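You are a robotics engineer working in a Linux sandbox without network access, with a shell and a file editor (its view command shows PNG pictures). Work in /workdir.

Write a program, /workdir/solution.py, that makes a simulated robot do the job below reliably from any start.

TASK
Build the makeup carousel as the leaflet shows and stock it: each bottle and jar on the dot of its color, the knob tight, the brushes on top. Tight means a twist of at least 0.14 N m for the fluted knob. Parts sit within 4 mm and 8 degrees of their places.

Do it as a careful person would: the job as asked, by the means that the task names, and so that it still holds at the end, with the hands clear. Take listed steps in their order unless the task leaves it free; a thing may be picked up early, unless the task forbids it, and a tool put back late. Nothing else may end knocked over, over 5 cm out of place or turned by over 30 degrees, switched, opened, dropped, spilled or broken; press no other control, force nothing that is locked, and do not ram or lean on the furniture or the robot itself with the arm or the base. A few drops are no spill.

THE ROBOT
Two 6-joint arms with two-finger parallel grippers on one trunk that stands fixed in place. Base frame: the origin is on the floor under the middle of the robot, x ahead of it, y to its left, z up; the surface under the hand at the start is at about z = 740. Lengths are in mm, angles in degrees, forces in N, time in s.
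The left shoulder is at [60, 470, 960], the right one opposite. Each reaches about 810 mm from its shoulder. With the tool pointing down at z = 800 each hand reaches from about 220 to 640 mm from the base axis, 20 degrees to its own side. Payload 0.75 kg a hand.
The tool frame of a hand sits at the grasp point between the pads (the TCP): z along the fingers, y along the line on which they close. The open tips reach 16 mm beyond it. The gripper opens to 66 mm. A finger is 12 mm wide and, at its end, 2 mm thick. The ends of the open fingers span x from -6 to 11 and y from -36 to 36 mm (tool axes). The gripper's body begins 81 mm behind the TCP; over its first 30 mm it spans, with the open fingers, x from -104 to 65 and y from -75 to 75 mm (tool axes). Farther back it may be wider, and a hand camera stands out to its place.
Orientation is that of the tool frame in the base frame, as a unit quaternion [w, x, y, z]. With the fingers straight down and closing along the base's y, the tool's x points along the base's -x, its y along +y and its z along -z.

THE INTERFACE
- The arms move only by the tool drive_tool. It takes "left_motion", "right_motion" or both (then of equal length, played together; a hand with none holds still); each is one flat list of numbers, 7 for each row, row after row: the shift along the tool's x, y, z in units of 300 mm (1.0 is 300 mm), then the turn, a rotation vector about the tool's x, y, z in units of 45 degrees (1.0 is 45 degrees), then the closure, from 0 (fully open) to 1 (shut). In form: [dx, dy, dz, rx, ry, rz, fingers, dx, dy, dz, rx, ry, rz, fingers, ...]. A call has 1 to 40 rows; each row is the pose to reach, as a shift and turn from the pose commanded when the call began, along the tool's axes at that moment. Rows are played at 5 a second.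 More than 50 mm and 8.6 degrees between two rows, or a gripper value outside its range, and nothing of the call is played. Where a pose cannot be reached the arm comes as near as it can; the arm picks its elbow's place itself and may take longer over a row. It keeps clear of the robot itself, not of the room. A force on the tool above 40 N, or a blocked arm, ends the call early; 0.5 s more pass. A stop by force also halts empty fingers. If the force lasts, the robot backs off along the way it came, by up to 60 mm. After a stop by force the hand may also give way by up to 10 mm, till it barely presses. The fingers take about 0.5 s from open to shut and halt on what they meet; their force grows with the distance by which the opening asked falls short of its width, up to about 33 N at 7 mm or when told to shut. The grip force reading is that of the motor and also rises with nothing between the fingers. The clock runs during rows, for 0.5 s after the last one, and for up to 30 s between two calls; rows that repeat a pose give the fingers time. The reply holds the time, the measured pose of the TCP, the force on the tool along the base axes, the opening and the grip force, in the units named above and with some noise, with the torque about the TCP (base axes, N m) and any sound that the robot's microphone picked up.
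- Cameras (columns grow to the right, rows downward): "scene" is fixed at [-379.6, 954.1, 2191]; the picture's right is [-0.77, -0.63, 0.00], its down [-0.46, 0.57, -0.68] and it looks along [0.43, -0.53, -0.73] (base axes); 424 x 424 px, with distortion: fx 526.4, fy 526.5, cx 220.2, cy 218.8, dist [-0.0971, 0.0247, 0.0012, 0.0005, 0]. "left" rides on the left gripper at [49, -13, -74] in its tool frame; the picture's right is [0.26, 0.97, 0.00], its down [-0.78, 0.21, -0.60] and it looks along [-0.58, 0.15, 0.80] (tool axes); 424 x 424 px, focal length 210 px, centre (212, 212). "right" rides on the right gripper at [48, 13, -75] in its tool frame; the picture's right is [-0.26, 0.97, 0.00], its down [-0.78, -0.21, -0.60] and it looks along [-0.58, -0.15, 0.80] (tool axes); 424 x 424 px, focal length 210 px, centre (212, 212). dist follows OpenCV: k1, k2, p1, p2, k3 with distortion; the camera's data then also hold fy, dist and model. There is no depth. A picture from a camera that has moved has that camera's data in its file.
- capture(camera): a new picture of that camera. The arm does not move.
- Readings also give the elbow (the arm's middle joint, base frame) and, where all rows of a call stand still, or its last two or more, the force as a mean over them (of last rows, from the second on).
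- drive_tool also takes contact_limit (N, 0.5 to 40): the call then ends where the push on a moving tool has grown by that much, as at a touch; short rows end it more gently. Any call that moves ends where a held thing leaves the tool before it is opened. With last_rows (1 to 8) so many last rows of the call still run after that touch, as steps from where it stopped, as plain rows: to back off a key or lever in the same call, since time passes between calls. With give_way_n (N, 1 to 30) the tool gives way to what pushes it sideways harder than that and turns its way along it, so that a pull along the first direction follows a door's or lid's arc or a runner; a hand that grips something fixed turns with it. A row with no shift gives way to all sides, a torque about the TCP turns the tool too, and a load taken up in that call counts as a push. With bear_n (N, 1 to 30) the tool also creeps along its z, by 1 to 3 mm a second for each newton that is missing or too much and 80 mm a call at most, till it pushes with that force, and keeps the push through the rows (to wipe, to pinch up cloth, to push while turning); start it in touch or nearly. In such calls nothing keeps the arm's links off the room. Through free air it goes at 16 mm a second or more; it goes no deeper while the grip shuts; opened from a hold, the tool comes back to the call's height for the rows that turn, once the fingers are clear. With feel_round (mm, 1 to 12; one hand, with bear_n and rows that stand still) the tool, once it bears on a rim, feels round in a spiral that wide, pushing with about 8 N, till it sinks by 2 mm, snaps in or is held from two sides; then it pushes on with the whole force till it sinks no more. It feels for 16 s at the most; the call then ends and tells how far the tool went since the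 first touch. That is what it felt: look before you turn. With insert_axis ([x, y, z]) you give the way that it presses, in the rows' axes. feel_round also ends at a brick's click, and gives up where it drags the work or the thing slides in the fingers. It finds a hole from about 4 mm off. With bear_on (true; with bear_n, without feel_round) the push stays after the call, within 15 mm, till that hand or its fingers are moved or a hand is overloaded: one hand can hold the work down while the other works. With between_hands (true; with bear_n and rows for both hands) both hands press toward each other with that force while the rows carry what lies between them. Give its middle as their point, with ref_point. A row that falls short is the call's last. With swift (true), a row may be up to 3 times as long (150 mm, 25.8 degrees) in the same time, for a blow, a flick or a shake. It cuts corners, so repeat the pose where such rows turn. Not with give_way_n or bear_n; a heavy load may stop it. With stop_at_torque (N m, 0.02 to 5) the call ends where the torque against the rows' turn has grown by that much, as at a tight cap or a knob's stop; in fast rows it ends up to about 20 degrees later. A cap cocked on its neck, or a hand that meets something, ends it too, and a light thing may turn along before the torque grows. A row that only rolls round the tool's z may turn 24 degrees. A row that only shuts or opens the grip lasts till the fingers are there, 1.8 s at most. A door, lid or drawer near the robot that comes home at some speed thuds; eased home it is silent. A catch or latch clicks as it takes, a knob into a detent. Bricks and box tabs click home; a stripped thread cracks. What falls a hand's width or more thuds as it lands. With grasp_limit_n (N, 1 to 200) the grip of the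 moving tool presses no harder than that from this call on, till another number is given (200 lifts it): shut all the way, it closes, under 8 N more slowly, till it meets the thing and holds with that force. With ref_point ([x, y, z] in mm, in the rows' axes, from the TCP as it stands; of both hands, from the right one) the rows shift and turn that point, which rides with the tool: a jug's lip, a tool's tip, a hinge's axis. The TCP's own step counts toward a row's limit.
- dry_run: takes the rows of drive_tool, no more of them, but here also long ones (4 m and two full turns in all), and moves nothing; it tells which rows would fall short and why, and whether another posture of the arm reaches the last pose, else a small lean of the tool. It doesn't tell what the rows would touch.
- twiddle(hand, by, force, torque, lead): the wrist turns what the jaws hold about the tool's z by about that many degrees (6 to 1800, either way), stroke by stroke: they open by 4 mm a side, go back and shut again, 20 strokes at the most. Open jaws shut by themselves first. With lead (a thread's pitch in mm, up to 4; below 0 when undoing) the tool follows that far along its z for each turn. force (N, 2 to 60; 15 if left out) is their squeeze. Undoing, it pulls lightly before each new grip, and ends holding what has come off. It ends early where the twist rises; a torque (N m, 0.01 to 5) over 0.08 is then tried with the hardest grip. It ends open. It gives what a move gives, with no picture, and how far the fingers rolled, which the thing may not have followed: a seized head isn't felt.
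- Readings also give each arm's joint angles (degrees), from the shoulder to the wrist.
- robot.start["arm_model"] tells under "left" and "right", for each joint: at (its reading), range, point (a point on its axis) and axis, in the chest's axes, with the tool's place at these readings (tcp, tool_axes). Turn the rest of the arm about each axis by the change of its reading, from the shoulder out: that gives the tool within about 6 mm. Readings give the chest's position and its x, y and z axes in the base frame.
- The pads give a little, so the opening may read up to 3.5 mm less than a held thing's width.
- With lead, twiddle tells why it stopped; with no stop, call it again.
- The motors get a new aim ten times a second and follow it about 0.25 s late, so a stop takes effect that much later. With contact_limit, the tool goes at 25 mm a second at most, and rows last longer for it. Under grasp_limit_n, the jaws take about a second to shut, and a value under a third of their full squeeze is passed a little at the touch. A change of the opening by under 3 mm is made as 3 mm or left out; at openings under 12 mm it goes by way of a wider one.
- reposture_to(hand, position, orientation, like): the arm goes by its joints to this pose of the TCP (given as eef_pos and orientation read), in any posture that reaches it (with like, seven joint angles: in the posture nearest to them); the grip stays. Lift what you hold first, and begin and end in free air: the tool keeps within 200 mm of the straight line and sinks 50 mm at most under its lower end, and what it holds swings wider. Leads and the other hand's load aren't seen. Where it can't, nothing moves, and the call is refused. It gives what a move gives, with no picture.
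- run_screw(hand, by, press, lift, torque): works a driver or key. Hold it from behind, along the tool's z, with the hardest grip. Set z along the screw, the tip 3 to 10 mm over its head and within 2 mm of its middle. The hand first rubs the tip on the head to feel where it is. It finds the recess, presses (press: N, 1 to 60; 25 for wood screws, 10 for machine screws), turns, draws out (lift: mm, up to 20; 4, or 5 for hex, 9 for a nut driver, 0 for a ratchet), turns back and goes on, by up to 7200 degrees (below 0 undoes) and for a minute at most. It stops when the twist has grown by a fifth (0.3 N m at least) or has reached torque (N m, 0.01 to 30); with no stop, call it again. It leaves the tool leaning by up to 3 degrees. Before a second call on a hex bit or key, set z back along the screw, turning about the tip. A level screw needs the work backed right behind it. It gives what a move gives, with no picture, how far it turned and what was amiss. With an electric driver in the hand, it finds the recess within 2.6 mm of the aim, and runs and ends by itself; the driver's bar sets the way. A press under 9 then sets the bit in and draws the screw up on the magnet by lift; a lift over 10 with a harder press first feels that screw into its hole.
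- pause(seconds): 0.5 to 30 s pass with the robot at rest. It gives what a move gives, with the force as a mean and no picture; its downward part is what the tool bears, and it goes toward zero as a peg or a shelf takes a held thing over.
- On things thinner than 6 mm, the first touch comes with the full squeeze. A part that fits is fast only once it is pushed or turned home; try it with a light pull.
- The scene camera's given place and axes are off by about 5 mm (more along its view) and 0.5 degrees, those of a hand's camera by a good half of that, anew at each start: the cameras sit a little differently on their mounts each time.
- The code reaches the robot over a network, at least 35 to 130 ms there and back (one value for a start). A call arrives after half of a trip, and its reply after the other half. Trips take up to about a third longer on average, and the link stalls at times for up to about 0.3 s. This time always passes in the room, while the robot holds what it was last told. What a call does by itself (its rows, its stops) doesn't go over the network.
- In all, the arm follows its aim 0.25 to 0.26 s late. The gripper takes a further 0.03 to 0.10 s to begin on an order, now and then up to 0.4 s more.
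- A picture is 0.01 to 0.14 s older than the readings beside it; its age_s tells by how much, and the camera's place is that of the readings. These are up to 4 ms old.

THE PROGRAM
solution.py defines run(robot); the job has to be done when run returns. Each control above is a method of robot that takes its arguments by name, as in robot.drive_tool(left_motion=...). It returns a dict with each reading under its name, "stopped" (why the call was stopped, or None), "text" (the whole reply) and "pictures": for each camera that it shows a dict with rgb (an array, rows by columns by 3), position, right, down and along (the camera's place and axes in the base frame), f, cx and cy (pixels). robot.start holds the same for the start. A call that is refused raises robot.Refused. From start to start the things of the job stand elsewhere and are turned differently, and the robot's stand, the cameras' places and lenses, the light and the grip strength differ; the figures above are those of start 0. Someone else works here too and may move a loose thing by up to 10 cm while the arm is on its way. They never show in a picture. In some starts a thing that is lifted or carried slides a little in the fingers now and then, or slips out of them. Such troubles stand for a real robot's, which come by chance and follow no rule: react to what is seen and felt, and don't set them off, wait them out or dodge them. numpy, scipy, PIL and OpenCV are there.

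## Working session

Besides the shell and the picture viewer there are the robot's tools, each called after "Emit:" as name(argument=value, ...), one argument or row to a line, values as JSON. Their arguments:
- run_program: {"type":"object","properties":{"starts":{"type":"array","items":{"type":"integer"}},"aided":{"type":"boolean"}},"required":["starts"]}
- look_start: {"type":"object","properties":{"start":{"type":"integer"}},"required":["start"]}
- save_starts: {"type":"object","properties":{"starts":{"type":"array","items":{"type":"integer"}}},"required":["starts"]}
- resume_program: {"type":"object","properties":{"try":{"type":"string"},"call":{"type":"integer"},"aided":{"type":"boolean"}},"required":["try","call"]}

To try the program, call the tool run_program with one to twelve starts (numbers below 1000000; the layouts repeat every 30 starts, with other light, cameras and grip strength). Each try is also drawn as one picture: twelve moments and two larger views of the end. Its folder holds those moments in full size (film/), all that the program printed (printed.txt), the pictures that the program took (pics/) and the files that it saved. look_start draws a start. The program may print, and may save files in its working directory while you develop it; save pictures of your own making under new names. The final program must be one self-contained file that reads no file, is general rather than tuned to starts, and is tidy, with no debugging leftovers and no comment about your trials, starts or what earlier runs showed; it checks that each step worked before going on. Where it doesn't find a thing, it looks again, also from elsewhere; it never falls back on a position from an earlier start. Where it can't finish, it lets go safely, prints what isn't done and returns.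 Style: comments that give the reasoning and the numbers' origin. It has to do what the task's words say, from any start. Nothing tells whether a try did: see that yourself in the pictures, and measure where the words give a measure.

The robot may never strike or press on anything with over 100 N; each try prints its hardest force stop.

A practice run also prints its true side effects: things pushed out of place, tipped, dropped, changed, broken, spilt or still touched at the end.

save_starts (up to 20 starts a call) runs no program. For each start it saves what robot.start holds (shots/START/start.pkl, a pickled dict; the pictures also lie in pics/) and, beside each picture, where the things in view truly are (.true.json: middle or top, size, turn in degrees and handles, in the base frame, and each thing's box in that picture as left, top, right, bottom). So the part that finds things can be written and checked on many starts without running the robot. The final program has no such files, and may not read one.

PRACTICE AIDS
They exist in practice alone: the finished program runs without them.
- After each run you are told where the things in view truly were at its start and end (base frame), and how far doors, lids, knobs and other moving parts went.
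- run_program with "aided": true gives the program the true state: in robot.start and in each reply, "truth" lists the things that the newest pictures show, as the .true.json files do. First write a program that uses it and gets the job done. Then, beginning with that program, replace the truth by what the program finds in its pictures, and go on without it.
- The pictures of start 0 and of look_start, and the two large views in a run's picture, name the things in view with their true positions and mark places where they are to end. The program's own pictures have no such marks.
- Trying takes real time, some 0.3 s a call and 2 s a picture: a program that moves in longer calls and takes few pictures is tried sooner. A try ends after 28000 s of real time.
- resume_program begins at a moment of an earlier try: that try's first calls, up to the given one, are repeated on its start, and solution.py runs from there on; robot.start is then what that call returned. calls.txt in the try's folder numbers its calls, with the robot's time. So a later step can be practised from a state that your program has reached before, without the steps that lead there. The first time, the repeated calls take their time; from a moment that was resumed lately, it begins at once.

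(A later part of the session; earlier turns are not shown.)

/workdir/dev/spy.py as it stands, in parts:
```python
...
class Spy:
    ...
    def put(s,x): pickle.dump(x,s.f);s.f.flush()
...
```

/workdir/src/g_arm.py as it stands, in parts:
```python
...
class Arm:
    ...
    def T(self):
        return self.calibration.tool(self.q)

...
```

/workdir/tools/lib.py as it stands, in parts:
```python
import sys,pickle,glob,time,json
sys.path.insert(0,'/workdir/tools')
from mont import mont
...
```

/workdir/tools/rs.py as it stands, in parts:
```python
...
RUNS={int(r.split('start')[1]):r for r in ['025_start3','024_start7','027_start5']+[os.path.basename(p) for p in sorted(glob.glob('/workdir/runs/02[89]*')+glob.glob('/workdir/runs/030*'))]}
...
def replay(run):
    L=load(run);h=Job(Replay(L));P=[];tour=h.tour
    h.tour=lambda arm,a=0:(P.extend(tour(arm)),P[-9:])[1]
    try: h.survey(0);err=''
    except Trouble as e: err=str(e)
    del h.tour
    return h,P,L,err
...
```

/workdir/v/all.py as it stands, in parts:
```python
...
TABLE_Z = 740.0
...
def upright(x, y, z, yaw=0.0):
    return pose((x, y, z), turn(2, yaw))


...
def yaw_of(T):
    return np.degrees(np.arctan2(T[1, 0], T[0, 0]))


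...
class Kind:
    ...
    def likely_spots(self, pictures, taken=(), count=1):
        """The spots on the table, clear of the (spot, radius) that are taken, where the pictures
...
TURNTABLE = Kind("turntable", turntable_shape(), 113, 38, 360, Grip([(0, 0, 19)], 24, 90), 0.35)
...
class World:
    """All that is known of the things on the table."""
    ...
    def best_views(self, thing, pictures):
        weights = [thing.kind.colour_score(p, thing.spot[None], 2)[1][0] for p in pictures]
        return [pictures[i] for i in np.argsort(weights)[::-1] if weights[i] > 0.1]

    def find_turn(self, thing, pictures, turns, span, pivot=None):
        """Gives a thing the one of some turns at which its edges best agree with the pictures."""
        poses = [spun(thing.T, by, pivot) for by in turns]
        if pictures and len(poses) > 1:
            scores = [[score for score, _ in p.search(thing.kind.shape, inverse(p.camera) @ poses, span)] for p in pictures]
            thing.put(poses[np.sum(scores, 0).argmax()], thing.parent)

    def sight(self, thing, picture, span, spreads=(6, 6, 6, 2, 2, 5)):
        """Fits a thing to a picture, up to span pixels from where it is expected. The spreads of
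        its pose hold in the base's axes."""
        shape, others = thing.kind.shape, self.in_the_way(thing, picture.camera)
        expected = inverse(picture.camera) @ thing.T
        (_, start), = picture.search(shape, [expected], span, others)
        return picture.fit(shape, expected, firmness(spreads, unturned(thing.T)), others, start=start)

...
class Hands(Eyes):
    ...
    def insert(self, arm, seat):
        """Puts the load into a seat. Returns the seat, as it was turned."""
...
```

```bash
cd /workdir; cat src/j_plan.py
```

```text
# ------------------------------------------------------------------------------- planning

TRAVEL_Z = TABLE_Z + 145   # over the tallest loose thing, wherever someone may have put it
BRACE_GAP = 18
TILTS = (0, 10, 20, 28, 36, 44, 50, 53, 56, -12, -24)
REST_TILTS = (40, 50, 60, 75, 90)   # for a part that lies; from its axis, like TILTS

# A way to move a thing: the arm, the tool's pose in the thing's frame, and how far the fingers
# open to take it.
Plan = collections.namedtuple("Plan", "cost arm grasp opening")


def leaning(position, yaw, tilt):
    """A tool that points down, and tilt degrees toward yaw. Its camera is on the opposite side."""
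    return pose(position, turn(2, yaw) @ turn(1, -tilt) @ POINTING_DOWN)


def turns(period):
    return range(0, 360, period or 15)


def moved_balls(T, balls):
    return np.c_[carry(T, balls[:, :3]), balls[:, 3]]


def within_reach(side, T):
    """The pose T, drawn toward the shoulder as far as the arm needs."""
    wrist = T[:3, 3] - T[:3, 2] * HAND - SHOULDER[side]
    excess = norm(wrist[:2]) - np.sqrt(max(590 ** 2 - wrist[2] ** 2, 0))
    return shifted(T, -max(excess, 0) * unit(wrist * (1, 1, 0)))


class Planner:
    """Chooses grasps and ways that the arms can reach and that touch nothing."""

    def __init__(self, world, arms):
        self.world, self.arms = world, arms
        self.keep_clear = []   # discs (spot, radius) on which nothing is to be parked

    def nearer_arm(self, spot):
        return min(self.arms, key=lambda arm: norm(spot - SHOULDER[arm.side][:2]))

    def clearance(self, arm, q, gap, apart=(), load=None):
        """The room round an arm in a posture, and round its load (kind, pose in the tool's frame).
        apart lists the things and arms that don't count."""
        balls = arm.balls(q, gap)
        # The fingertips may come close to the table top; the rest of the hand may not.
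        body = balls[balls[:, 3] > 0]
        least = min((body[:, 2] - body[:, 3]).min() - TABLE_Z, balls[:, 2].min() - TABLE_Z + 10)
        if load:
            balls = np.vstack([balls, moved_balls(arm.calibration.tool(q) @ load[1], load[0].balls)])
        for other in self.arms:
            if other is not arm and other not in apart:
                theirs = other.balls(other.q, other.gap)
                apart_by = np.linalg.norm(balls[:, None, :3] - theirs[:, :3], axis=-1) - balls[:, 3:] - theirs[:, 3]
                least = min(least, apart_by.min() - 10)
        return min(least, self.world.clearance(balls, apart))

    def posture_cost(self, arm, T, lift, mass):
        """How awkward it is for an arm to come straight down to T from lift mm above."""
        postures = [arm.calibration.reading_for(raised(T, by)) for by in (0, lift)]
        cost = sum(strain(q) for q in postures)
        return cost if cost < np.inf and gravity_load(arm.side, postures[0], mass)[1] < SHOULDER_LIMIT else np.inf

    def crowding(self, arm, T, gap, apart):
        """How close the hand comes to other things on its way down to T, as a cost."""
        room = min(self.clearance(arm, arm.reading_for(raised(T, by)), gap, [*apart, *self.arms]) for by in (3, 18, 35))
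        return np.inf if room < 2.5 else 3 * max(0, 1 - room / 14) ** 2

    def lift_over(self, seat):
        return max(TRAVEL_Z - seat.T[2, 3], seat.entry + 25, 35)

    def grasps(self, arm, thing):
        """The tool's poses, in a thing's frame, in which an arm might hold it: (cost, pose)."""
        grip = thing.kind.grip
        if thing.lies:
            # The tool slants toward the thing's foot, so that it can also hold it upright.
            down = heading(-thing.T[2, :2])
            for tilt, way in itertools.product(REST_TILTS, (1, -1)):
                yield 0.0, leaning(grip.points[0], down + 90 - 90 * way, tilt * way) @ pose(-PAD)
            return
        for point, yaw, tilt in itertools.product(grip.points, turns(grip.period), TILTS):
            if not grip.period:   # one of the turns is to point straight away from the shoulder
                yaw += heading(carry(thing.T, point)[:2] - SHOULDER[arm.side][:2]) - yaw_of(thing.T)
            # A tool that leans backward hides the seat from its camera. A deep grip is the safer.
            cost = (tilt / (40 if tilt > 0 else 18)) ** 2 + 2 * (tilt > 45) + 0.1 * (point[2] - grip.points[0][2])
            # At the very end of the reach, the fingers' last millimetres have to do.
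            yield cost, leaning(point, yaw, tilt) @ pose(-PAD - UP * 4 * (tilt > 45))

    def plan(self, thing, seat, lift=None):
        """The cheapest way to take a thing to a seat, or None. With lift, it only rises so far."""
        width, options, known = thing.kind.grip.width, [], {}
        opening = min(OPEN, width + (13 if thing.kind is DIVIDER else 22))

        def cached(function, arm, T, *more):
            key = (function, arm, *np.round(T[:3].ravel(), 2), more[0])
            if key not in known:
                known[key] = function(arm, T, *more)
            return known[key]

        for arm in self.arms:
            for cost, grasp in self.grasps(arm, thing):
                T = thing.T @ grasp
                cost += self.posture_cost(arm, T, lift or max(TRAVEL_Z - thing.T[2, 3], 35), thing.kind.mass)
                if thing.kind is FOOT:   # it is best pushed with a pad, not dragged by their friction
                    cost += 1.5 - 1.5 * abs(T[:2, 1] @ unit(seat.T[:2, 3] - thing.spot))
                if cost < np.inf:
                    for end in (seat.turned(by).T @ grasp for by in turns(seat.period)):
                        total = cost + 1.5 * cached(self.posture_cost, arm, end, lift or self.lift_over(seat), thing.kind.mass)
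                        if total < np.inf:
                            options.append((Plan(total, arm, grasp, opening), T, end))
        best = None
        for plan, T, end in sorted(options, key=lambda option: option[0].cost):
            if best and plan.cost >= best.cost:
                break
            cost = plan.cost + cached(self.crowding, plan.arm, T, opening, [thing])
            if cost < (best.cost if best else np.inf):
                cost += cached(self.crowding, plan.arm, end, width + 9, [thing])
                if cost < (best.cost if best else np.inf):
                    best = plan._replace(cost=cost)
        return best

    def best_turn(self, arm, seat, lift=None):
        """The seat, turned so that the arm best brings what it holds there; None if it can't."""
        thing, offers = arm.held, []
        for by in turns(seat.period):
            turned = seat.turned(by)
            T = turned.T @ inverse(thing.local)
            cost = 1.5 * self.posture_cost(arm, T, lift or self.lift_over(seat), arm.mass)
            if cost < np.inf:
                offers.append((cost + self.crowding(arm, T, thing.kind.grip.width + 9, [thing]), turned))
        cost, turned = min(offers, key=lambda offer: offer[0], default=(np.inf, None))
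        return turned if cost < np.inf else None

    def viewpoint(self, arm, point, distance, turned):
        """A pose from which an arm's camera sees a point from above, some distance away. The hand
        is turned by about so many degrees from pointing away from its shoulder."""
        outward, offers = heading(point[:2] - SHOULDER[arm.side][:2]), []
        for yaw, tilt, farther in itertools.product(range(-180, 180, 30), (-20, -5, 10, 25), (0, 50)):
            # The camera looks at the fingertips, so the point is put a little beyond them.
            T = leaning(point, yaw, tilt) @ pose(np.array([0.33, 0, -0.94]) * (distance + farther) + (-48, 0, 75))
            T = raised(T, max(0, TRAVEL_Z + 20 - T[2, 3]))
            cost = (wrap(yaw - turned - outward) / 60) ** 2 + (tilt / 30) ** 2 + farther / 25
            offers.append((cost + strain(arm.calibration.reading_for(T)), T))
        for cost, T in sorted(offers, key=lambda offer: offer[0]):
            if cost < np.inf and self.clearance(arm, arm.reading_for(T), OPEN, self.arms) > 15:
                return T
        return within_reach(arm.side, leaning((*point[:2], TRAVEL_Z + 110), outward, 30))

    def brace(self, arm):
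        """How an arm can pinch the outer end of a divider, clear of a hand that turns the knob:
        the divider and the tool's pose in its frame."""
        def profile(balls):
            return np.c_[np.linalg.norm(balls[:, :2], axis=1), balls[:, 2]]

        on_knob = raised(self.world.one(DECK).T, DECK_FLOOR + 29) @ leaning((0, 0, 0), 0, 0) @ pose(-PAD)
        swept, offers = hand_balls(arm.side, 40), []
        for divider, tilt in itertools.product(self.world.all(DIVIDER), range(10, 55, 5)):
            grasp = leaning((36, 0, 42), 0, -tilt) @ pose(-PAD)
            postures = [arm.calibration.reading_for(divider.T @ grasp @ pose((0, 0, -back))) for back in (0, 35, 70)]
            cost = sum(strain(q) for q in postures)
            if cost < np.inf:
                room = min(self.clearance(arm, q, BRACE_GAP, [divider, *self.arms]) for q in postures)
                balls = moved_balls(inverse(on_knob), arm.balls(postures[0], BRACE_GAP))
                spare = np.linalg.norm(profile(balls)[:, None] - profile(swept), axis=-1) - balls[:, 3:] - swept[:, 3]
                if room > 3 and spare.min() > 8:
                    offers.append((cost + 10 / room + 30 / spare.min(), divider, grasp))
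        if not offers:
            raise Trouble("the %s hand cannot hold the carousel" % arm.side)
        return min(offers, key=lambda offer: offer[0])[1:]

    def route(self, arm, goal):
        """Readings that take an arm, with what it holds, up, over everything and down to a pose."""
        load = arm.held and (arm.held.kind, arm.held.local)
        lowest = hand_balls(arm.side, round(arm.gap))
        lowest = np.vstack([lowest, moved_balls(load[1], load[0].balls)]) if load else lowest

        def room(q):
            return self.clearance(arm, q, arm.gap, [arm.held], load)

        def over(T, height):
            balls = moved_balls(T, lowest)
            return within_reach(arm.side, raised(T, max(0, height - (balls[:, 2] - balls[:, 3]).min())))

        offers = []
        for height, inward in itertools.product(TRAVEL_Z + np.array([0, 30, 60, 95, 130]), (0, 60, 120)):
            a, b = over(arm.T, height), over(goal, height)
            across = swing(arm.reading_for(a), arm.reading_for(b))
            if inward:   # a swing bulges away from the shoulder; this draws its middle in
                middle = arm.calibration.tool((across[0] + across[-1]) / 2)
                drawn = shifted(middle, inward * unit((SHOULDER[arm.side] - middle[:3, 3]) * (1, 1, 0)))
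                drawn = arm.calibration.reading_for(drawn)
                if strain(drawn) == np.inf:
                    continue
                bend = np.sin(np.pi * eased(len(across)))
                across = list(across + np.outer(bend, drawn - (across[0] + across[-1]) / 2))
            readings = across
            if norm(offset(arm.T, a)) > 4:
                readings = arm.straight(arm.T, a, 30) + readings
            if norm(offset(b, goal)) > 0.1:
                readings = readings + arm.straight(b, goal, 30)
            between = [(p + q) / 2 for p, q in zip(across, across[1:])]
            offers.append((min(room(q) for q in across + between), readings))
            if offers[-1][0] > 14:
                break
        least, readings = max(offers, key=lambda offer: offer[0])
        if least < 4:
            raise Trouble("no free way for the %s arm" % arm.side)
        return readings

    def parking(self, thing, mover, taker):
        """Seats on the bare table, the best first, that one arm reaches and another reaches with ease."""
        spots = np.mgrid[220:660:15.0, -640:640:15.0].reshape(2, -1).T
        discs = [(t.spot, t.kind.radius) for t in self.world.loose() if t is not thing] + self.keep_clear
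        room = np.min([np.linalg.norm(spots - at, axis=1) - radius for at, radius in discs], 0)
        room = np.minimum(room, self.world.table.room(spots) + 15) - thing.kind.radius
        spots, room = spots[room > 28], room[room > 28]
        costs = np.maximum(0, 1 - room / 70) * 3 + np.linalg.norm(spots - thing.spot, axis=1) / 400
        for arm, far in ((mover, 620), (taker, 530)):
            reach = np.linalg.norm(spots - SHOULDER[arm.side][:2], axis=1)
            costs += (np.maximum(0, reach - far) ** 2 + np.maximum(0, 280 - reach) ** 2) / 45 ** 2
        seats = []
        for spot in spots[np.argsort(costs)]:
            if all(norm(spot - seat.T[:2, 3]) > 40 for seat in seats) and len(seats) < 10:
                seats.append(Seat(None, upright(*spot, TABLE_Z)))
        return seats

    def stowage(self, thing, seat=None):
        """A plan and a parking place for a thing, or None. With a seat, an arm has to be able to
        take it on from there to that."""
        mover, here, parent = self.nearer_arm(thing.spot), thing.T, thing.parent
        for taker in self.arms[::-1] if seat else [mover]:
            for parking in self.parking(thing, mover, taker):
                plan = self.plan(thing, parking)
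                thing.put(parking.T)
                onward = plan and (not seat or self.plan(thing, seat))
                thing.put(here, parent)
                if onward:
                    return plan, parking
        if thing.lies:   # it is laid across the arm's way first, which makes it easy to stand up
            for parking in self.parking(thing, mover, mover):
                spot = parking.T[:2, 3]
                across = heading(spot - SHOULDER[mover.side][:2]) + 90 - heading(here[:2, 2])
                parking = Seat(None, shifted(spun(here, across), (*(spot - thing.spot), 0)), 180)
                plan = self.plan(thing, parking)
                if plan:
                    return plan, parking
        return None

    def site(self):
        """Where to build: a spot that both arms reach well and that few things have to leave.
        Returns it and these things, and keeps the foot's way there clear from now on."""
        foot, offers = self.world.one(FOOT), []
        for spot in [foot.spot, *np.mgrid[310:480:10.0, -160:100:10.0].reshape(2, -1).T]:
            left, right = (norm(spot - SHOULDER[side][:2]) for side in ("left", "right"))
            # The right arm sets most parts and needs to point straight down over the middle.
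            cost = (max(0, right - 520) / 22) ** 2 + (max(0, left - 580) / 35) ** 2
            if spot[0] < 310 or right > 545 or cost > 25 or self.world.table.room(spot) < FOOT.radius - 5:
                continue
            lane = np.linspace(foot.spot, spot, 12)
            blockers = []
            for t in self.world.loose():
                beside_lane = np.linalg.norm(lane - t.spot, axis=1).min() - t.kind.radius - FOOT.radius
                beside_rim = norm(spot - t.spot) - t.kind.radius - TURNTABLE.radius
                # The ring and the turntable are gone by the time the carousel is wide. The knob
                # and the brushes are taken from beside it when it is tall.
                needed = -np.inf if t.kind in (RING, TURNTABLE) else 45 if t.kind in (KNOB, BRUSH) else 22
                if t is not foot and (beside_lane < 8 + t.kind.height / 8 or beside_rim < needed):
                    blockers.append(t)
                    cost += {EMPTY_RACK: np.inf, TURNTABLE: 6, DECK: 3}.get(t.kind, 1)
            discs = [(at, FOOT.radius) for at in lane] + [(spot, TURNTABLE.radius + 25)]
            offers.append((cost + norm(spot - foot.spot) / 300, spot, discs, blockers))
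        cost, *choice = min(offers, key=lambda offer: offer[0], default=(np.inf,))
        if cost == np.inf:
            raise Trouble("no room for the carousel within reach of both arms")
        spot, self.keep_clear, blockers = choice
        return spot, blockers
```

```bash
cd /workdir; cat src/k_hands.py
```

```text
# ------------------------------------------------------------------------------- looking

def rest_pose(side):
    return leaning((300, -470 * MIRROR[side], 1080), 0, 0)


# The right hand's views for the survey (x, y, z, yaw, tilt), mirrored for the left one. They
# cover the table between them, and differ in every joint, which the calibration needs.
VIEWS = ((260, -440, 1030, 15, -10), (420, -480, 1090, 105, -20), (480, -500, 1090, 90, -10),
         (400, -500, 1040, -30, 0), (360, -380, 1060, 15, -20), (340, -260, 1030, 15, -20),
         (460, -180, 1060, -60, -10), (360, -60, 1000, 60, -10), (260, -100, 1030, 30, -10))
RESTING = (6, 6, 0.15, 0.1, 0.1, 4)   # spreads of a thing that can only have slid and turned
# Of an outline in its right place, 0.65 and more lies on edges; in a wrong place, under 0.5.
SEEN = 0.56
GLIMPSE = 0.08   # a smaller share of an outline tells nothing


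class Eyes:
    """Moves the hand cameras about, and keeps the world model true to their pictures."""

    def __init__(self, robot):
        self.world = World()
        self.arms = [Arm(robot, "left"), Arm(robot, "right")]
        self.planner = Planner(self.world, self.arms)

    def tour(self, arm, aside=0):
        """Pictures of an arm's half of the table, taken from high above anything on it."""
        s, pictures = MIRROR[arm.side], []
        for x, y, z, yaw, tilt in VIEWS:
            T = leaning((x - abs(aside) / 2, y * s, z), (yaw + aside) * s, tilt)
            arm.track(swing(arm.q, arm.reading_for(T)))
            pictures.append(arm.look())
        arm.track(swing(arm.q, arm.reading_for(rest_pose(arm.side))))
        return pictures

    def survey(self, aside):
        """Calibrates both arms and finds the kit, with the views turned aside by some degrees."""
        for arm in self.arms:
            arm.calibration = Calibration(arm.side)
            arm.track(swing(arm.q, arm.reading_for(rest_pose(arm.side))))
        tours = [self.tour(arm, aside) for arm in self.arms]
        own_fingers = [finger_sighting(tour, OPEN) for tour in tours]
        adjust(own_fingers, {})
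        pictures = tours[0] + tours[1]
        for p in pictures:
            p.cover_fingers(OPEN)
        sightings, places = colour_sightings(pictures)
        adjust(own_fingers + sightings, places)
        # The landmarks' edges sharpen the calibration enough to tell the smaller things apart.
        for kinds in (LANDMARKS, KIT):
            self.world.things = []
            missing = self.world.search(kinds, pictures)
            self.world.refine(pictures, own_fingers)
        if missing:
            raise Trouble("not found: " + ", ".join(kind.name for kind in missing))
        self.world.table = Table(pictures, self.world.things)
        self.world.unpack_rack()

    def park(self, arm):
        if norm(arm.T[:2, 3] - rest_pose(arm.side)[:2, 3]) > 40 or arm.T[2, 3] < 1040:
            arm.track(self.planner.route(arm, rest_pose(arm.side)))

    def travel(self, arm, T):
        for other in self.arms:
            if other is not arm and other.closure < 1:
                self.park(other)
        arm.track(self.planner.route(arm, T))

    def view(self, arm, point, distance, turned=0):
        """A picture of a point from above."""
        self.travel(arm, self.planner.viewpoint(arm, point, distance, turned))
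        arm.open_to(OPEN)
        return arm.look()

    def spot(self, thing, picture, span=3):
        """Corrects the place of a thing at rest. Returns whether it is there, or None if it is hidden."""
        fit = self.world.sight(thing, picture, span, RESTING)
        if fit.visible > GLIMPSE and fit.match < 0.7 and thing.kind in (TURNTABLE, DECK):
            # These turn at a touch, with all that is on them.
            before = thing.local
            self.world.find_turn(thing, [picture], np.arange(-44, 45, 2), 5)
            fit = max(fit, self.world.sight(thing, picture, 5, RESTING), key=evidence)
            thing.local = before
        self.log("spot", thing.name, offset(thing.T, picture.camera @ fit.T)[[0, 1, 2, 5]], round(fit.match, 2), round(fit.visible, 2))
        if fit.visible < GLIMPSE:
            return None
        if fit.match > SEEN:
            thing.slide(picture.camera @ fit.T)
        return fit.match > SEEN

    def find_again(self, thing):
        """Looks for a thing round its last place, and then all over the table, standing or toppled.
        Returns whether it was found."""
        arm, last, pictures = self.planner.nearer_arm(thing.spot), np.array([*thing.spot, TABLE_Z]), []

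        def found():
            return (self.world.locate(thing, pictures, may_lie=True)
                    and self.spot(thing, self.world.best_views(thing, pictures)[0], 6))

        for turned in (0, 70, -70):
            pictures.append(self.view(arm, last, 330, turned))
            if len(pictures) > 1 and found():
                return True
        for arm in self.arms:
            self.park(arm)
        pictures = self.tour(self.arms[0]) + self.tour(self.arms[1])
        return bool(found())

    def gauge(self, arm, thing):
        """Takes out what height error the survey has left, by how big a wide part looks from close
        by. Returns the pictures."""
        pictures = [self.view(arm, thing.T[:3, 3], 220, turned) for turned in (50, -50)]
        fits = [(p, self.world.sight(thing, p, 6, (5, 5, 5, 1, 1, 4))) for p in pictures]
        poses = [p.camera @ fit.T for p, fit in fits if fit.match > SEEN]
        self.log("gauge", arm.side, [(round((p.camera @ f.T)[2, 3] - thing.T[2, 3], 1), round(f.match, 2)) for p, f in fits])
        if poses:
            arm.calibration.sag += np.clip(np.mean([T[2, 3] for T in poses]) - thing.T[2, 3], -4, 4)
        self.spot(thing, pictures[-1], 6)
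        return pictures

    def see_held(self, arm, picture):
        """Corrects how the load lies in the fingers. Returns by how much (mm) its foot was off,
        or None if it is not to be made out."""
        thing, shape = arm.held, arm.held.kind.shape
        back, about = inverse(arm.calibration.mount()), inverse(thing.local) @ pose(PAD)
        expected = back @ thing.local
        fit = picture.fit(shape, expected, firmness((0.7, 0.4, 0.3, 0.5, 1.5, 1.5), about), reaches=(6, 4, 3, 2, 1.5, 1.5))
        self.log("held", offset(expected @ about, fit.T @ about), round(fit.match, 2), round(fit.visible, 2))
        # Between flat pads it can slide two ways and swing about the line on which they close.
        for far, good in ((9, 0.72), (21, 0.6)):
            if fit.match < good:
                slides = itertools.product(range(-far, far + 1, 3), range(-6, 22, 3), range(-15 - far, 16 + far, 4))
                poses = [picture.camera @ expected @ about @ nudge((x, 0, z, 0, swung, 0)) @ inverse(about)
                         for x, z, swung in slides]
                best = World().sight_among(thing, picture, poses, 3, firmness((4, 0.5, 4, 1, 5, 3), about))
                self.log("slid?", offset(expected @ about, best.T @ about), round(best.match, 2), round(best.visible, 2))
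                fit = best if evidence(best) > 1.2 * evidence(fit) else fit
        if fit.match < 0.45:
            return None
        thing.local = inverse(back) @ fit.T
        return norm(offset(expected, fit.T)[:3])

    def see_pressing(self, arm, seat):
        """Looks how the load lies while it may press on its seat. Returns the nudge of its lead from
        where that belongs, and by how many degrees the push rocks the carousel."""
        picture, guide, lead = arm.look(), seat.guide, pose(arm.held.kind.lead)
        self.see_held(arm, picture)
        T = guide.T
        if guide.kind in (TURNTABLE, DECK):
            # It rocks about the edge of the glide ring, by up to 5 degrees.
            ring = self.world.one(RING)
            pivot = upright(*ring.spot, ring.T[2, 3] + RING.height, heading((seat.T @ lead)[:2, 3] - ring.spot))
            pivot = pivot @ pose((RING.radius, 0, 0))
            poses = [pivot @ nudge((0, 0, 0, 0, rock, 0)) @ inverse(pivot) @ spun(T, yaw)
                     for rock in (0, 2.5, 5) for yaw in (-3, 0, 3)]
            fit = self.world.sight_among(guide, picture, poses, 2, firmness((2, 2, 0.3, 1, 2, 4), inverse(T) @ pivot))
            self.log("rocked", offset(T, picture.camera @ fit.T), round(fit.match, 2), round(fit.visible, 2))
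            if fit.visible > GLIMPSE:
                T = picture.camera @ fit.T if fit.match > SEEN else T
        lie = offset(T @ inverse(guide.T) @ seat.T @ lead, arm.held.T @ lead)
        self.log("lie", lie, round(lean_of(T), 1), arm.reply[arm.side + "_force"])
        return lie, lean_of(T)

    def see_seated(self, thing, picture):
        """Whether a picture shows a thing in its seat (True), amiss near it (its pose) or not at all (None)."""
        seat, radius = thing.seat, thing.ball[1]
        self.spot(seat.guide, picture)
        fit = self.world.sight(thing, picture, 2, (0.7, 0.7, 4, 0.7, 0.7, 2))
        if fit.match < 0.68 and fit.visible > GLIMPSE:
            leans = np.arange(-3, 4) * min(8, 200 / radius)
            poses = [raised(thing.T, height) @ nudge((0, 0, 0, a, b, c)) for height, a, b, c in itertools.product(
                np.linspace(0, min(seat.entry + 2, 24), 3), leans, leans, leans[::3] if thing.kind.period else [0])]
            amiss = self.world.sight_among(thing, picture, poses, 6, firmness((3, 3, 4, 4, 4, 6)))
            fit = amiss if evidence(amiss) > 1.2 * evidence(fit) else fit
        T = picture.camera @ fit.T
        d = offset(thing.T, T)
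        self.log("after", d, round(fit.match, 2), round(fit.visible, 2))
        if fit.match < 0.6 or fit.visible < GLIMPSE:
            return None
        # The turntable is judged by its height alone: it hides the foot, which may have been pushed.
        aside = norm(d[:2]) * (thing.kind is not TURNTABLE)
        return True if aside < 4.5 and d[2] < min(6, seat.entry / 2) and lean_of(T) < 6 else T


# ------------------------------------------------------------------------------ handling

class Hands(Eyes):
    """Picks things up and sets them down."""

    def confirm(self, thing, picture, span):
        # Seen edge on, a divider hardly shows its place. What it stands in does.
        if not self.spot(thing.parent if thing.kind is DIVIDER else thing, picture, span):
            raise Trouble("the %s is not where it was" % thing.name)

    def pick(self, thing, plan):
        arm, width = plan.arm, thing.kind.grip.width
        T = thing.T @ plan.grasp
        depth = thing.depth(T)
        behind = T @ pose((0, 0, max(depth + 50, TRAVEL_Z - T[2, 3] + 17) / T[2, 2]))
        direct = lean_of(T) > 135 and strain(arm.calibration.reading_for(behind)) < np.inf
        if direct:
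            self.travel(arm, behind)
            arm.open_to(OPEN)
        self.confirm(thing, arm.look() if direct else self.view(arm, thing.T[:3, 3], 260), 8)
        over = raised(thing.T @ plan.grasp, depth + 12)
        if direct:
            arm.line(over, 15)
        else:
            self.travel(arm, over)
        self.confirm(thing, arm.look(), 5)
        arm.open_to(plan.opening)
        T = thing.T @ plan.grasp
        arm.line(raised(T, depth + 3), 15)
        arm.line(T, 8)
        arm.settle(T, PAD, (1.2, 1.2, 1.3, 2, 2, 2), 4)
        arm.shut()
        self.log("grip", arm.gap, offset(T, arm.T))
        if not max(width - 4, 1.2) < arm.gap < width + 2:
            arm.open_to(plan.opening)
            raise Trouble("the fingers missed the " + thing.name)
        # The fingers have centred it between them, and squared it up if it has flat sides.
        miss = carry(inverse(arm.T) @ T, PAD) - PAD
        thing.parent, thing.local = arm, pose(miss * (1, 0, 1)) @ inverse(plan.grasp)
        arm.held = thing

    def at(self, arm, seat, height):
        """The tool's pose that holds its load so far above a seat."""
        return raised(seat.T @ inverse(arm.held.local), height)

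    def height(self, arm, seat):
        return arm.held.T[2, 3] - seat.T[2, 3]

    def aim(self, arm, seat):
        """Looks at the load and at its seat. Returns by how much the load had slid, or None."""
        picture = arm.look()
        slid = self.see_held(arm, picture)
        if seat.guide and self.spot(seat.guide, picture, 4) is False and seat.guide.parent is None:
            raise Trouble("the %s is not where it was" % seat.guide.name)
        return slid

    def bring(self, arm, seat):
        """Brings the load over a seat and looks at both. Returns the seat, turned to suit the arm."""
        for _ in range(3):
            turned = self.planner.best_turn(arm, seat)
            if turned is None:
                raise Trouble("the %s cannot be set down the way it lies in the fingers" % arm.held.name)
            self.travel(arm, self.at(arm, turned, seat.entry + 25))
            slid = self.aim(arm, seat)
            if slid is None and seat.host:
                raise Trouble("the %s does not lie in the fingers as it should" % arm.held.name)
            if slid is None or slid < 6:
                break
        return turned

    def enter(self, arm, seat):
        """Gets the load started in its seat. The joints scatter by about as much as the seats
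        forgive, so it may land on the rim: then it is lifted and tried again, a little aside."""
        thing = arm.held
        for attempt in range(24):
            # The golden angle spreads the later tries evenly round the aim.
            aside = turn(2, 137.5 * attempt)[:, 0] * seat.play / 2 * np.sqrt(max(attempt - 2, 0))
            arm.line(shifted(self.at(arm, seat, seat.entry + 3), aside), 8)
            if attempt:
                self.aim(arm, seat)
            over = shifted(self.at(arm, seat, seat.entry + 3), aside)
            arm.settle(over, carry(thing.local, thing.kind.lead), (0.8, 0.8, 2, 1.5, 1.5, 2), 3)
            for push in (0, 4):
                arm.line(raised(over, -3 - min(9, seat.entry + 1.5) - push), 4, free=False)
                lie, rock = self.see_pressing(arm, seat)
                if askew(lie):
                    break
                if lie[2] < seat.inside:
                    return
                if lie[2] > seat.entry - 2 or rock > 2.5:
                    break
        raise Trouble("the %s does not go into its place" % thing.name)

    def lower(self, arm, seat):
        """Lowers the load until the seat bears it. Where it sticks, it is eased, and turned a little."""
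        for stalls, wiggle in enumerate((0, 0, 1.2, -1.2, 2.4, -2.4)):
            height = goal = self.height(arm, seat)
            while 1.5 < height < goal + 3.5:
                goal = max(height - 10, -2.1)
                T = spun(self.at(arm, seat, goal), wiggle, carry(seat.T, arm.held.kind.lead))
                arm.line(T, 5, free=False)
                height = self.height(arm, seat)
                self.log("lowered", round(goal), offset(seat.T, arm.held.T), arm.reply[arm.side + "_force"])
            if height < 3.5 or (seat.host is None and stalls):
                break
            arm.line(self.at(arm, seat, height + 3), 6, free=False)
            self.aim(arm, seat)
        arm.relax()

    def release(self, arm, T, parent=None):
        """Lets go of the load, which is then at T, and rises clear of it."""
        thing, arm.held = arm.held, None
        thing.put(T, parent)
        arm.open_to(thing.kind.grip.width + 9)
        arm.line(raised(arm.T, max(thing.depth(arm.T), 0) + 21), 12)

    def set_down(self, arm, seat):
        """Sets the load on the table."""
        seat = self.bring(arm, seat)
        arm.line(self.at(arm, seat, 6), 10)
        self.lower(arm, seat)
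        self.release(arm, pose((*arm.held.spot, seat.T[2, 3]), seat.T[:3, :3]))

    def insert(self, arm, seat):
        """Puts the load into a seat. Returns the seat, as it was turned."""
        seat = self.bring(arm, seat)
        try:
            self.enter(arm, seat)
            self.lower(arm, seat)
            lie, _ = self.see_pressing(arm, seat)
            # What sticks in the last part of the way drops home as the fingers open.
            if askew(lie) or lie[2] > min(seat.inside, 10):
                raise Trouble("the %s sticks" % arm.held.name)
        except Trouble:
            if arm.grips:
                raise
            # It has left the fingers right over its seat. The check will show where it went.
        self.release(arm, seat.T, seat.host)
        return seat


def askew(lie):
    """Whether a part lies too far aside or leans too much to be in its seat."""
    return norm(lie[:2]) > 4 or norm(lie[3:5]) > 7
```

```bash
cd /workdir; cat src/l_job.py; cat dev/spy.py dev/full.py tools/build.py
```

```text
# -------------------------------------------------------------------------------- the job

COMFORT = 4.0   # plans that cost more are at the edge of the reach: the thing is moved nearer first
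THREAD = 6.9    # how far above the deck the knob rests on the stud before it is turned
STROKE = 150    # how far the wrist rolls each way to turn the knob
TIGHT = 0.2     # N m: the 0.14 that is asked for, and twice the error of the wrist's measure


class Job(Hands):
    """The steps of the leaflet."""

    def __init__(self, robot):
        super().__init__(robot)
        self.tight = False

    def persist(self, step, thing, *details):
        """Does a step; after a trouble, puts things in order, looks again and tries anew."""
        for attempt in range(7):
            try:
                if attempt:
                    self.recover(thing, attempt)
                return step(thing, *details)
            except Trouble as trouble:
                print("Try %d with the %s: %s." % (attempt + 1, thing.name, trouble))
                self.seen()
        raise Trouble("the %s would not go into its place" % thing.name)

    def recover(self, thing, attempt):
        for arm in self.arms:
            # A divider is hard to put back, so every other time it stays in the hand.
            if not (arm.grips and thing.home and attempt % 2):
                self.empty(arm)
        loose = thing.parent if thing.parent and thing.parent is getattr(thing.home, "host", None) else thing
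        if loose.parent is None and not self.find_again(loose):
            raise Trouble("the %s is not to be found" % loose.name)

    def empty(self, arm):
        """Frees a hand, whether it still has its load or has lost it."""
        thing = arm.held
        if thing and not arm.grips:
            if thing.home and norm(thing.spot - thing.home.T[:2, 3]) < 30:
                self.release(arm, thing.home.T, thing.home.host)
            else:
                self.release(arm, upright(*thing.spot, TABLE_Z, yaw_of(thing.T)))
        elif thing and thing.home:
            self.insert(arm, thing.home)
        elif thing:
            seats = (seat for seat in self.planner.parking(thing, arm, arm) if self.planner.best_turn(arm, seat))
            seat = next(seats, None)
            if seat is None:
                raise Trouble("there is no place to put the " + thing.name)
            self.set_down(arm, seat)

    def stow(self, thing, seat=None):
        """Puts a thing elsewhere on the table; with a seat, where an arm can take it on to that."""
        way = self.planner.stowage(thing, seat)
        if way is None:
            # Its nearest neighbour may be what hems it in.
            others = [t for t in self.world.loose() if t is not thing and t.kind not in (FOOT, EMPTY_RACK)]
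            for other in sorted(others, key=lambda t: norm(t.spot - thing.spot) - t.kind.radius)[:2]:
                if self.planner.stowage(other):
                    self.persist(self.stow, other)
                    break
            raise Trouble("there is no way to move the " + thing.name)
        plan, parking = way
        self.log("stow", thing.name, plan.arm.side, round(plan.cost, 1), parking.T[:2, 3], round(180 - lean_of(plan.grasp)))
        self.pick(thing, plan)
        self.set_down(plan.arm, parking)

    def prepare(self, thing, seat):
        """A plan that takes a thing to a seat, after standing it up or moving it nearer if need be."""
        for _ in range(2):
            if thing.lies:
                self.stow(thing, seat)
        plan = None if thing.lies else self.planner.plan(thing, seat)
        if thing.parent is None and (plan is None or plan.cost > COMFORT):
            self.stow(thing, seat)
            plan = self.planner.plan(thing, seat)
        if plan is None:
            raise Trouble("neither arm can bring the %s to its place" % thing.name)
        self.log("plan", thing.name, plan.arm.side, round(plan.cost, 1), round(180 - lean_of(plan.grasp)))
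        return plan

    def place_foot(self, foot):
        """Clears a site that both arms reach well, and slides the foot there."""
        spot, blockers = self.planner.site()
        for thing in blockers:
            self.persist(self.stow, thing)
        if norm(spot - foot.spot) > 1:
            seat = Seat(None, upright(*spot, TABLE_Z))
            plan = self.planner.plan(foot, seat, lift=30)
            if plan is None:
                raise Trouble("neither arm can move the foot")
            arm = plan.arm
            self.pick(foot, plan)
            try:
                # An outstretched arm cannot lift it, but takes off some of its weight.
                seat = self.planner.best_turn(arm, seat, lift=30) or seat
                arm.line(raised(arm.T, 4), 4, free=False)
                arm.line(self.at(arm, seat, 4), 7, free=False)
                arm.line(self.at(arm, seat, 0), 4, free=False)
                self.log("slid", offset(seat.T, foot.T), arm.reply[arm.side + "_force"])
            finally:
                self.release(arm, upright(*foot.spot, TABLE_Z, yaw_of(foot.T)))
            if not self.spot(foot, arm.look(), 8) or norm(spot - foot.spot) > 15:
                raise Trouble("the foot has not come along")
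        self.planner.keep_clear = [(foot.spot, TURNTABLE.radius + 25)]

    def check_foot(self, arm, foot):
        """Looks at the foot with the arm whose load is going to hide it."""
        if not self.spot(foot, self.view(arm, foot.T[:3, 3], 260), 8):
            if not self.find_again(foot):
                raise Trouble("the foot is not to be found")
            self.persist(self.place_foot, foot)
            raise Trouble("the foot had been moved")

    def fit(self, thing, seat):
        """Takes a thing, from wherever it is, into its seat, and checks that it is there."""
        arm = thing.parent if thing.parent in self.arms else self.planner.nearer_arm(thing.spot)
        if thing.seat is None:
            if arm.held is None:
                plan = self.prepare(thing, seat)
                arm = plan.arm
                if seat.guide.kind is FOOT and thing.parent is None:
                    self.check_foot(arm, seat.guide)
                self.pick(thing, plan)
            thing.seat = self.insert(arm, seat)
        self.check_seated(arm, thing)

    def check_seated(self, arm, thing):
        seat, amiss = thing.seat, []
        for turned in (None, 60, -60):
            picture = arm.look() if turned is None else self.view(arm, thing.ball[0], 210, turned)
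            verdict = self.see_seated(thing, picture)
            if verdict is True:
                return
            amiss += [] if verdict is None else [verdict]
        thing.seat = None
        if len(amiss) > 1:
            thing.put(amiss[-1], seat.host)
            raise Trouble("the %s does not sit right" % thing.name)
        thing.put(upright(*thing.spot, TABLE_Z))
        if self.find_again(thing):
            raise Trouble("the %s has fallen onto the table" % thing.name)
        thing.seat = seat
        thing.put(seat.T, seat.host)
        print("The %s was put in its place, but cannot be made out there." % thing.name)

    def fit_all(self, things, seats):
        """Fills seats with things that are all alike."""
        things, seats = list(things), list(seats)
        while things:
            plans = [[self.planner.plan(thing, seat) for seat in seats] for thing in things]
            costs = np.array([[plan.cost if plan else 100 for plan in row] for row in plans])
            # Of the best pairing, the hardest pair that has a plan goes first, while there is room.
            i, j = max(zip(*linear_sum_assignment(costs)), key=lambda pair: costs[pair] % 100)
            thing = things.pop(i)
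            self.persist(self.fit, thing, seats.pop(j))
            self.mark(thing.name)

    def pockets(self, turntable):
        """The pocket for each kind of bottle and jar, by the colour of its dot."""
        tints = self.world.dot_colours([p for arm in self.arms for p in self.gauge(arm, turntable)])
        if any(tint is None for tint in tints):
            raise Trouble("not all dots are to be seen")
        self.log("dots", np.array(tints).ravel())
        seats = {}
        for kinds in (JARS, LACQUERS, [PERFUME], FOUNDATIONS):
            order = [i for i, (_, name) in enumerate(POCKETS) if kinds[0].name.endswith(name)]
            if len(order) == 2:
                # 1 if the two dots differ just as the two paints do, -1 if the other way round.
                paints = np.subtract(*(PAINTS[kind.name.split()[0]] for kind in kinds))
                sign = (tints[order[0]] - tints[order[1]]) @ paints / (paints @ paints)
                self.log("order", round(sign, 2))
                if abs(sign) < 0.3:
                    raise Trouble("two dots look alike")
                order = order if sign > 0 else order[::-1]
            for kind, i in zip(kinds, order):
                seats[kind] = Seat(turntable, upright(*POCKETS[i][0], FLOOR), kind.period, POCKET_TOP - FLOOR, turntable)
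        return seats

    @contextlib.contextmanager
    def braced(self, arm):
        """An arm pinches a divider meanwhile, so that the carousel cannot turn."""
        divider, grasp = self.planner.brace(arm)
        self.travel(arm, divider.T @ grasp @ pose((0, 0, -70)))
        arm.open_to(OPEN)
        self.spot(self.world.one(TURNTABLE), arm.look())
        arm.open_to(BRACE_GAP)
        try:
            arm.line(divider.T @ grasp @ pose((0, 0, -25)), 10)
            arm.line(divider.T @ grasp, 6)
            arm.settle(divider.T @ grasp, PAD, (2, 2, 3, 3, 3, 3), 2)
            arm.shut()
            self.log("brace", arm.gap, 180 - lean_of(grasp))
            if not 1.2 < arm.gap < 6:
                raise Trouble("the fingers missed the divider")
            yield
        finally:
            arm.open_to(BRACE_GAP)
            arm.line(divider.T @ grasp @ pose((0, 0, -70)), 10)

    def knob_height(self, knob, picture):
        """Sees how far above the deck the knob is on its stud."""
        deck, fits = knob.parent, []
        # Screwing down in a hand that stays put, the knob may draw the column and the deck up.
        seen = picture.camera @ self.world.sight(deck, picture, 4, (5, 5, 3, 0.5, 0.5, 4)).T
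        deck.slide(seen)
        for height in (-1, 3, THREAD):
            knob.local = upright(0, 0, DECK_FLOOR + height)
            fits.append(self.world.sight(knob, picture, 1, (0.5, 0.5, 2, 0.5, 0.5, 5)))
        fit = max(fits, key=evidence)
        z = (picture.camera @ fit.T)[2, 3]
        knob.local = upright(0, 0, z - deck.T[2, 3])
        self.log("knob", round(z - seen[2, 3] - DECK_FLOOR, 1), round(fit.match, 2), round(seen[2, 3] - deck.T[2, 3], 1))
        if fit.match < 0.5:
            raise Trouble("the knob is not on its stud")
        return z - seen[2, 3] - DECK_FLOOR

    def stroke(self, arm, friction, step):
        """Turns the knob as far as the wrist goes. Returns whether it has become tight."""
        twists = [0]
        while arm.aim[5] < STROKE:
            # Once it bears on the deck, the twist grows by up to 0.025 N m a degree.
            twists.append(arm.roll(arm.aim[5] + (4 if twists[-1] > 0.07 else step)) - friction)
            self.log("twist", round(arm.aim[5]), round(twists[-1], 2))
            # A weak grip may slip before it gets to TIGHT, and then keeps its twist a long way.
            if min(twists[-2:]) > TIGHT or min(twists[-6:]) > TIGHT - 0.035:
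                return True
        return False

    def tighten(self, knob):
        helper, arm = self.arms

        def on_knob(above):
            q = arm.reading_for(leaning(carry(knob.T, UP * (KNOB.grip.points[0][2] + PAD[2] + above)), 0, 0))
            return arm.calibration.tool(np.r_[q[:5], -STROKE])

        self.park(arm)
        with self.braced(helper):
            self.travel(arm, on_knob(45))
            arm.open_to(KNOB.grip.width + 18)
            try:
                friction = np.median([arm.roll(angle - STROKE) for angle in range(10, 80, 10)])
                self.log("friction", round(friction, 3))
                arm.roll(-STROKE)
                height = self.knob_height(knob, arm.look())
                arm.line(on_knob(0), 8)
                for _ in range(16):   # twice as many strokes as the thread is long
                    arm.settle(on_knob(0), PAD * (0, 0, 1), (1.7, 1.7, 3, 1.5, 1.5, 10), 3)
                    arm.shut()
                    tight = self.stroke(arm, friction, 43 if height > 2.5 else 12)
                    arm.roll(arm.q[5])
                    if tight:   # this seats the column, in case it was drawn up
                        arm.line(raised(arm.T, -4), 4, free=False)
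                        arm.relax()
                    arm.open_to(KNOB.grip.width + 14)
                    arm.roll(-STROKE)
                    height = self.knob_height(knob, arm.look())
                    if tight and height < 1.5:
                        knob.seat, self.tight = knob.seat._replace(local=knob.local), True
                        return
                raise Trouble("the knob does not get tight")
            finally:
                arm.open_to(KNOB.grip.width + 14)
                arm.line(raised(arm.T, 45), 12)
                self.park(arm)

    def find_kit(self):
        for aside in (0, 20, -20):
            try:
                return self.survey(aside)
            except Trouble as trouble:
                print("Looking over the table: %s." % trouble)
        raise Trouble("the kit is not all to be found")

    def build(self):
        self.find_kit()
        self.mark("survey")
        one, every = self.world.one, self.world.all
        foot, turntable, column, deck = one(FOOT), one(TURNTABLE), one(COLUMN), one(DECK)
        self.persist(self.place_foot, foot)
        self.mark("foot")
        self.fit_all(every(RING), [Seat(foot, upright(0, 0, 14), 0, 37, foot, 2.6)])
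        # Turned so that the left hand can later hold a divider with an easy wrist.
        yaw = heading(SHOULDER["left"][:2] - foot.spot) - 52 - yaw_of(foot.T)
        self.fit_all([turntable], [Seat(foot, upright(0, 0, 26, yaw), 90, 25, foot, 2.6)])
        for kind, seat in self.persist(self.pockets, turntable).items():
            self.fit_all(every(kind), [seat])
        self.fit_all([column], [Seat(turntable, upright(0, 0, FLOOR), 90, 32, turntable)])
        self.fit_all(every(DIVIDER), [Seat(turntable, upright(0, 0, 0, yaw) @ upright(60.5, 0, FLOOR), 360, 100, turntable)
                                      for yaw in range(0, 360, 90)])
        self.fit_all([deck], [Seat(column, upright(0, 0, 102), 90, 5, turntable)])
        self.fit_all(every(KNOB), [Seat(deck, upright(0, 0, DECK_FLOOR + THREAD), 0, 7.2, deck)])
        self.persist(self.tighten, one(KNOB))
        self.mark("tight")
        self.fit_all(every(BRUSH), [Seat(deck, upright(*at, DECK_FLOOR), 0, 13, deck) for at in CUPS])
        for brush in every(BRUSH):   # a hand may have brushed against one of the earlier ones
            self.persist(self.fit, brush, brush.seat)

    def leave(self):
        """Empties both hands and takes them clear."""
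        for arm in self.arms:
            try:
                self.empty(arm)
            except Trouble:
                if arm.held:   # straight down, onto whatever is there
                    with contextlib.suppress(Trouble):
                        self.lower(arm, Seat(None, pose((*arm.held.spot, TABLE_Z), arm.held.T[:3, :3])))
                    self.release(arm, arm.held.T)
        for arm in self.arms:
            if self.world.table:
                self.park(arm)

    def undone(self):
        """What is not done yet."""
        parts = [t.name for t in self.world.things if t.seat is None and t.kind not in (FOOT, EMPTY_RACK)]
        return ["the %s is not in its place" % name for name in parts] + ["the knob is not tight"] * (not self.tight)


def run(robot):
    job = Job(robot)
    for phase in (job.build, job.leave):
        try:
            phase()
        except Trouble as trouble:
            print("Giving up: %s." % trouble)
    print("Not done: " + "; ".join(job.undone()) + "." if job.undone() else "The carousel is built and stocked.")
import pickle, time, io, os, sys
np.set_printoptions(linewidth=200,suppress=True,precision=2)
class Spy:
    def __init__(s,robot):
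        s._r=robot;s.start=robot.start;s.Refused=robot.Refused;s.n=0;s.f=open('log.pkl','wb');s.put(('start',{},robot.start))
    def put(s,x): pickle.dump(x,s.f);s.f.flush()
    def __getattr__(s,name):
        f=getattr(s._r,name)
        def call(**kw):
            r=f(**kw);s.n+=1;s.put((name,kw,r));return r
        return call
def _kinds():
    return {('%s%d'%(k.name,k is EMPTY_RACK)):k for k in KIT+[DIVIDER,EMPTY_RACK]}
def save_state(obj,robot):
    class P(pickle.Pickler):
        def persistent_id(s,o):
            if o is robot: return 'robot'
            if isinstance(o,Kind): return '%s%d'%(o.name,o is EMPTY_RACK)
            if isinstance(o,type) and globals().get(o.__name__) is o and o.__module__==Kind.__module__: return 'class '+o.__name__
    f=io.BytesIO();P(f).dump(obj);return f.getvalue()
def load_state(b,robot):
    class U(pickle.Unpickler):
        def persistent_load(s,k): return robot if k=='robot' else globals()[k[6:]] if k.startswith('class ') else _kinds()[k]
    return U(io.BytesIO(b)).load()
def harness(robot,body):
    import builtins,traceback,resource
    robot=Spy(robot);t0=time.time();count=collections.Counter();out=open('log.txt','w');said=[]
    def log(*a): builtins.print(robot.n,*a,file=out,flush=True)
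    def say(*a): log('SAY',*a);said.append(' '.join(map(str,(robot.n,*a))))
    globals()['print']=say
    Eyes.log=lambda s,*a:log(*a)
    def mark(s,k):
        count[k]+=1;k+=str(count[k]);robot.put({k:(robot.n,save_state(s,robot))})
        log('MARK',k,round(time.time()-t0),round(time.process_time()),resource.getrusage(0).ru_maxrss//1000)
    Eyes.mark=mark
    def seen(s): robot.capture(camera='scene');s.mark('trouble')
    Eyes.seen=seen
    try: body(robot)
    except Exception as e: log(traceback.format_exc());said.append('END %r %s'%(e,[f.name for f in traceback.extract_tb(e.__traceback__)][2:]))
    builtins.print(*[s[:160] for s in said[-7:]],sep='\n')
_run=run
def run(robot): harness(robot,_run)
import sys,glob
src=''.join(open(f).read() for f in sorted(glob.glob('/workdir/src/*.py')))
for f in sys.argv[1:]: src+='\n\n'+open('/workdir/dev/spy.py').read()+'\n\n'+open(f'/workdir/dev/{f}.py').read()
open('/workdir/solution.py','w').write(src);compile(src,'solution.py','exec');print(len(src.splitlines()),'lines')
```

```bash
cd /workdir/tools; cat > /tmp/d14.py <<'E'
import sys;sys.path.insert(0,'/workdir/tools')
from rs import *
old=World.locate
def locate(self, thing, pictures, may_lie=False):
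    if thing.kind is TURNTABLE:
        taken = [(t.spot, t.kind.radius) for t in self.things if t is not thing and t.T[2, 3] < TABLE_Z + 30]
        sp=thing.kind.likely_spots(pictures,taken,count=5);print('spots',sp, [t.name for t in self.things])
        for score,spot in sp[:2]:
            thing.put(upright(*spot,TABLE_Z));views=self.best_views(thing,pictures)[:3]
            self.find_turn(thing,views[:2],np.arange(0,360,300/113),4,(*spot,0))
            print(yaw_of(thing.T),[(round(f.match,2),round(f.visible,2)) for f in [self.sight(thing,p,4) for p in views]],[pictures.index(p) for p in views])
    return old(self,thing,pictures,may_lie)
World.locate=locate
h,P,L,err=replay(RUNS[14]);print(err)
for n,kw,r in L['log'][:49]:
    for x in r.get('truth') or []:
        if 'turnt' in x['name']: tt=x
print(tt)
E
OMP_NUM_THREADS=1 python3 /tmp/d14.py
```

```text
spots [(np.float64(0.759104223333039), array([461.4, 307.2])), (np.float64(0.5343342177503132), array([ 250.2, -697.6])), (np.float64(0.3750457364350836), array([ 653.4, -665.6])), (np.float64(0.42991542314723435), array([768.6, 486.4])), (np.float64(0.3665759901317789), array([768.6, 236.8]))] ['foot']
177.87610619469027 [(0.92, 0.94), (0.96, 0.89), (0.97, 0.8)] [1, 6, 5]
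-144.9557522123894 [(0.06, 0.86), (0.06, 0.73), (0.07, 0.86)] [9, 12, 13]
spots [(np.float64(0.6497939248082422), array([480.6, 326.4])), (np.float64(0.5220921470679627), array([ 243.8, -697.6])), (np.float64(0.3540868047140127), array([ 621.4, -665.6])), (np.float64(0.41394146195152304), array([768.6, 486.4])), (np.float64(0.2470475776883875), array([ 237.4, -121.6]))] []
10.619469026548673 [(0.38, 0.88), (0.32, 0.89), (0.34, 0.95)] [4, 6, 1]
-144.9557522123894 [(0.07, 0.84), (0.07, 0.84), (0.07, 0.75)] [9, 13, 12]
not found: turntable
{'name': 'big turntable', 'centre': [463.0, 308.0, 759.0], 'size': [226.0, 226.0, 38.0], 'yaw': 180.0, 'tilt': 0, 'foot_top_z': [740.0, 778.0]}
```

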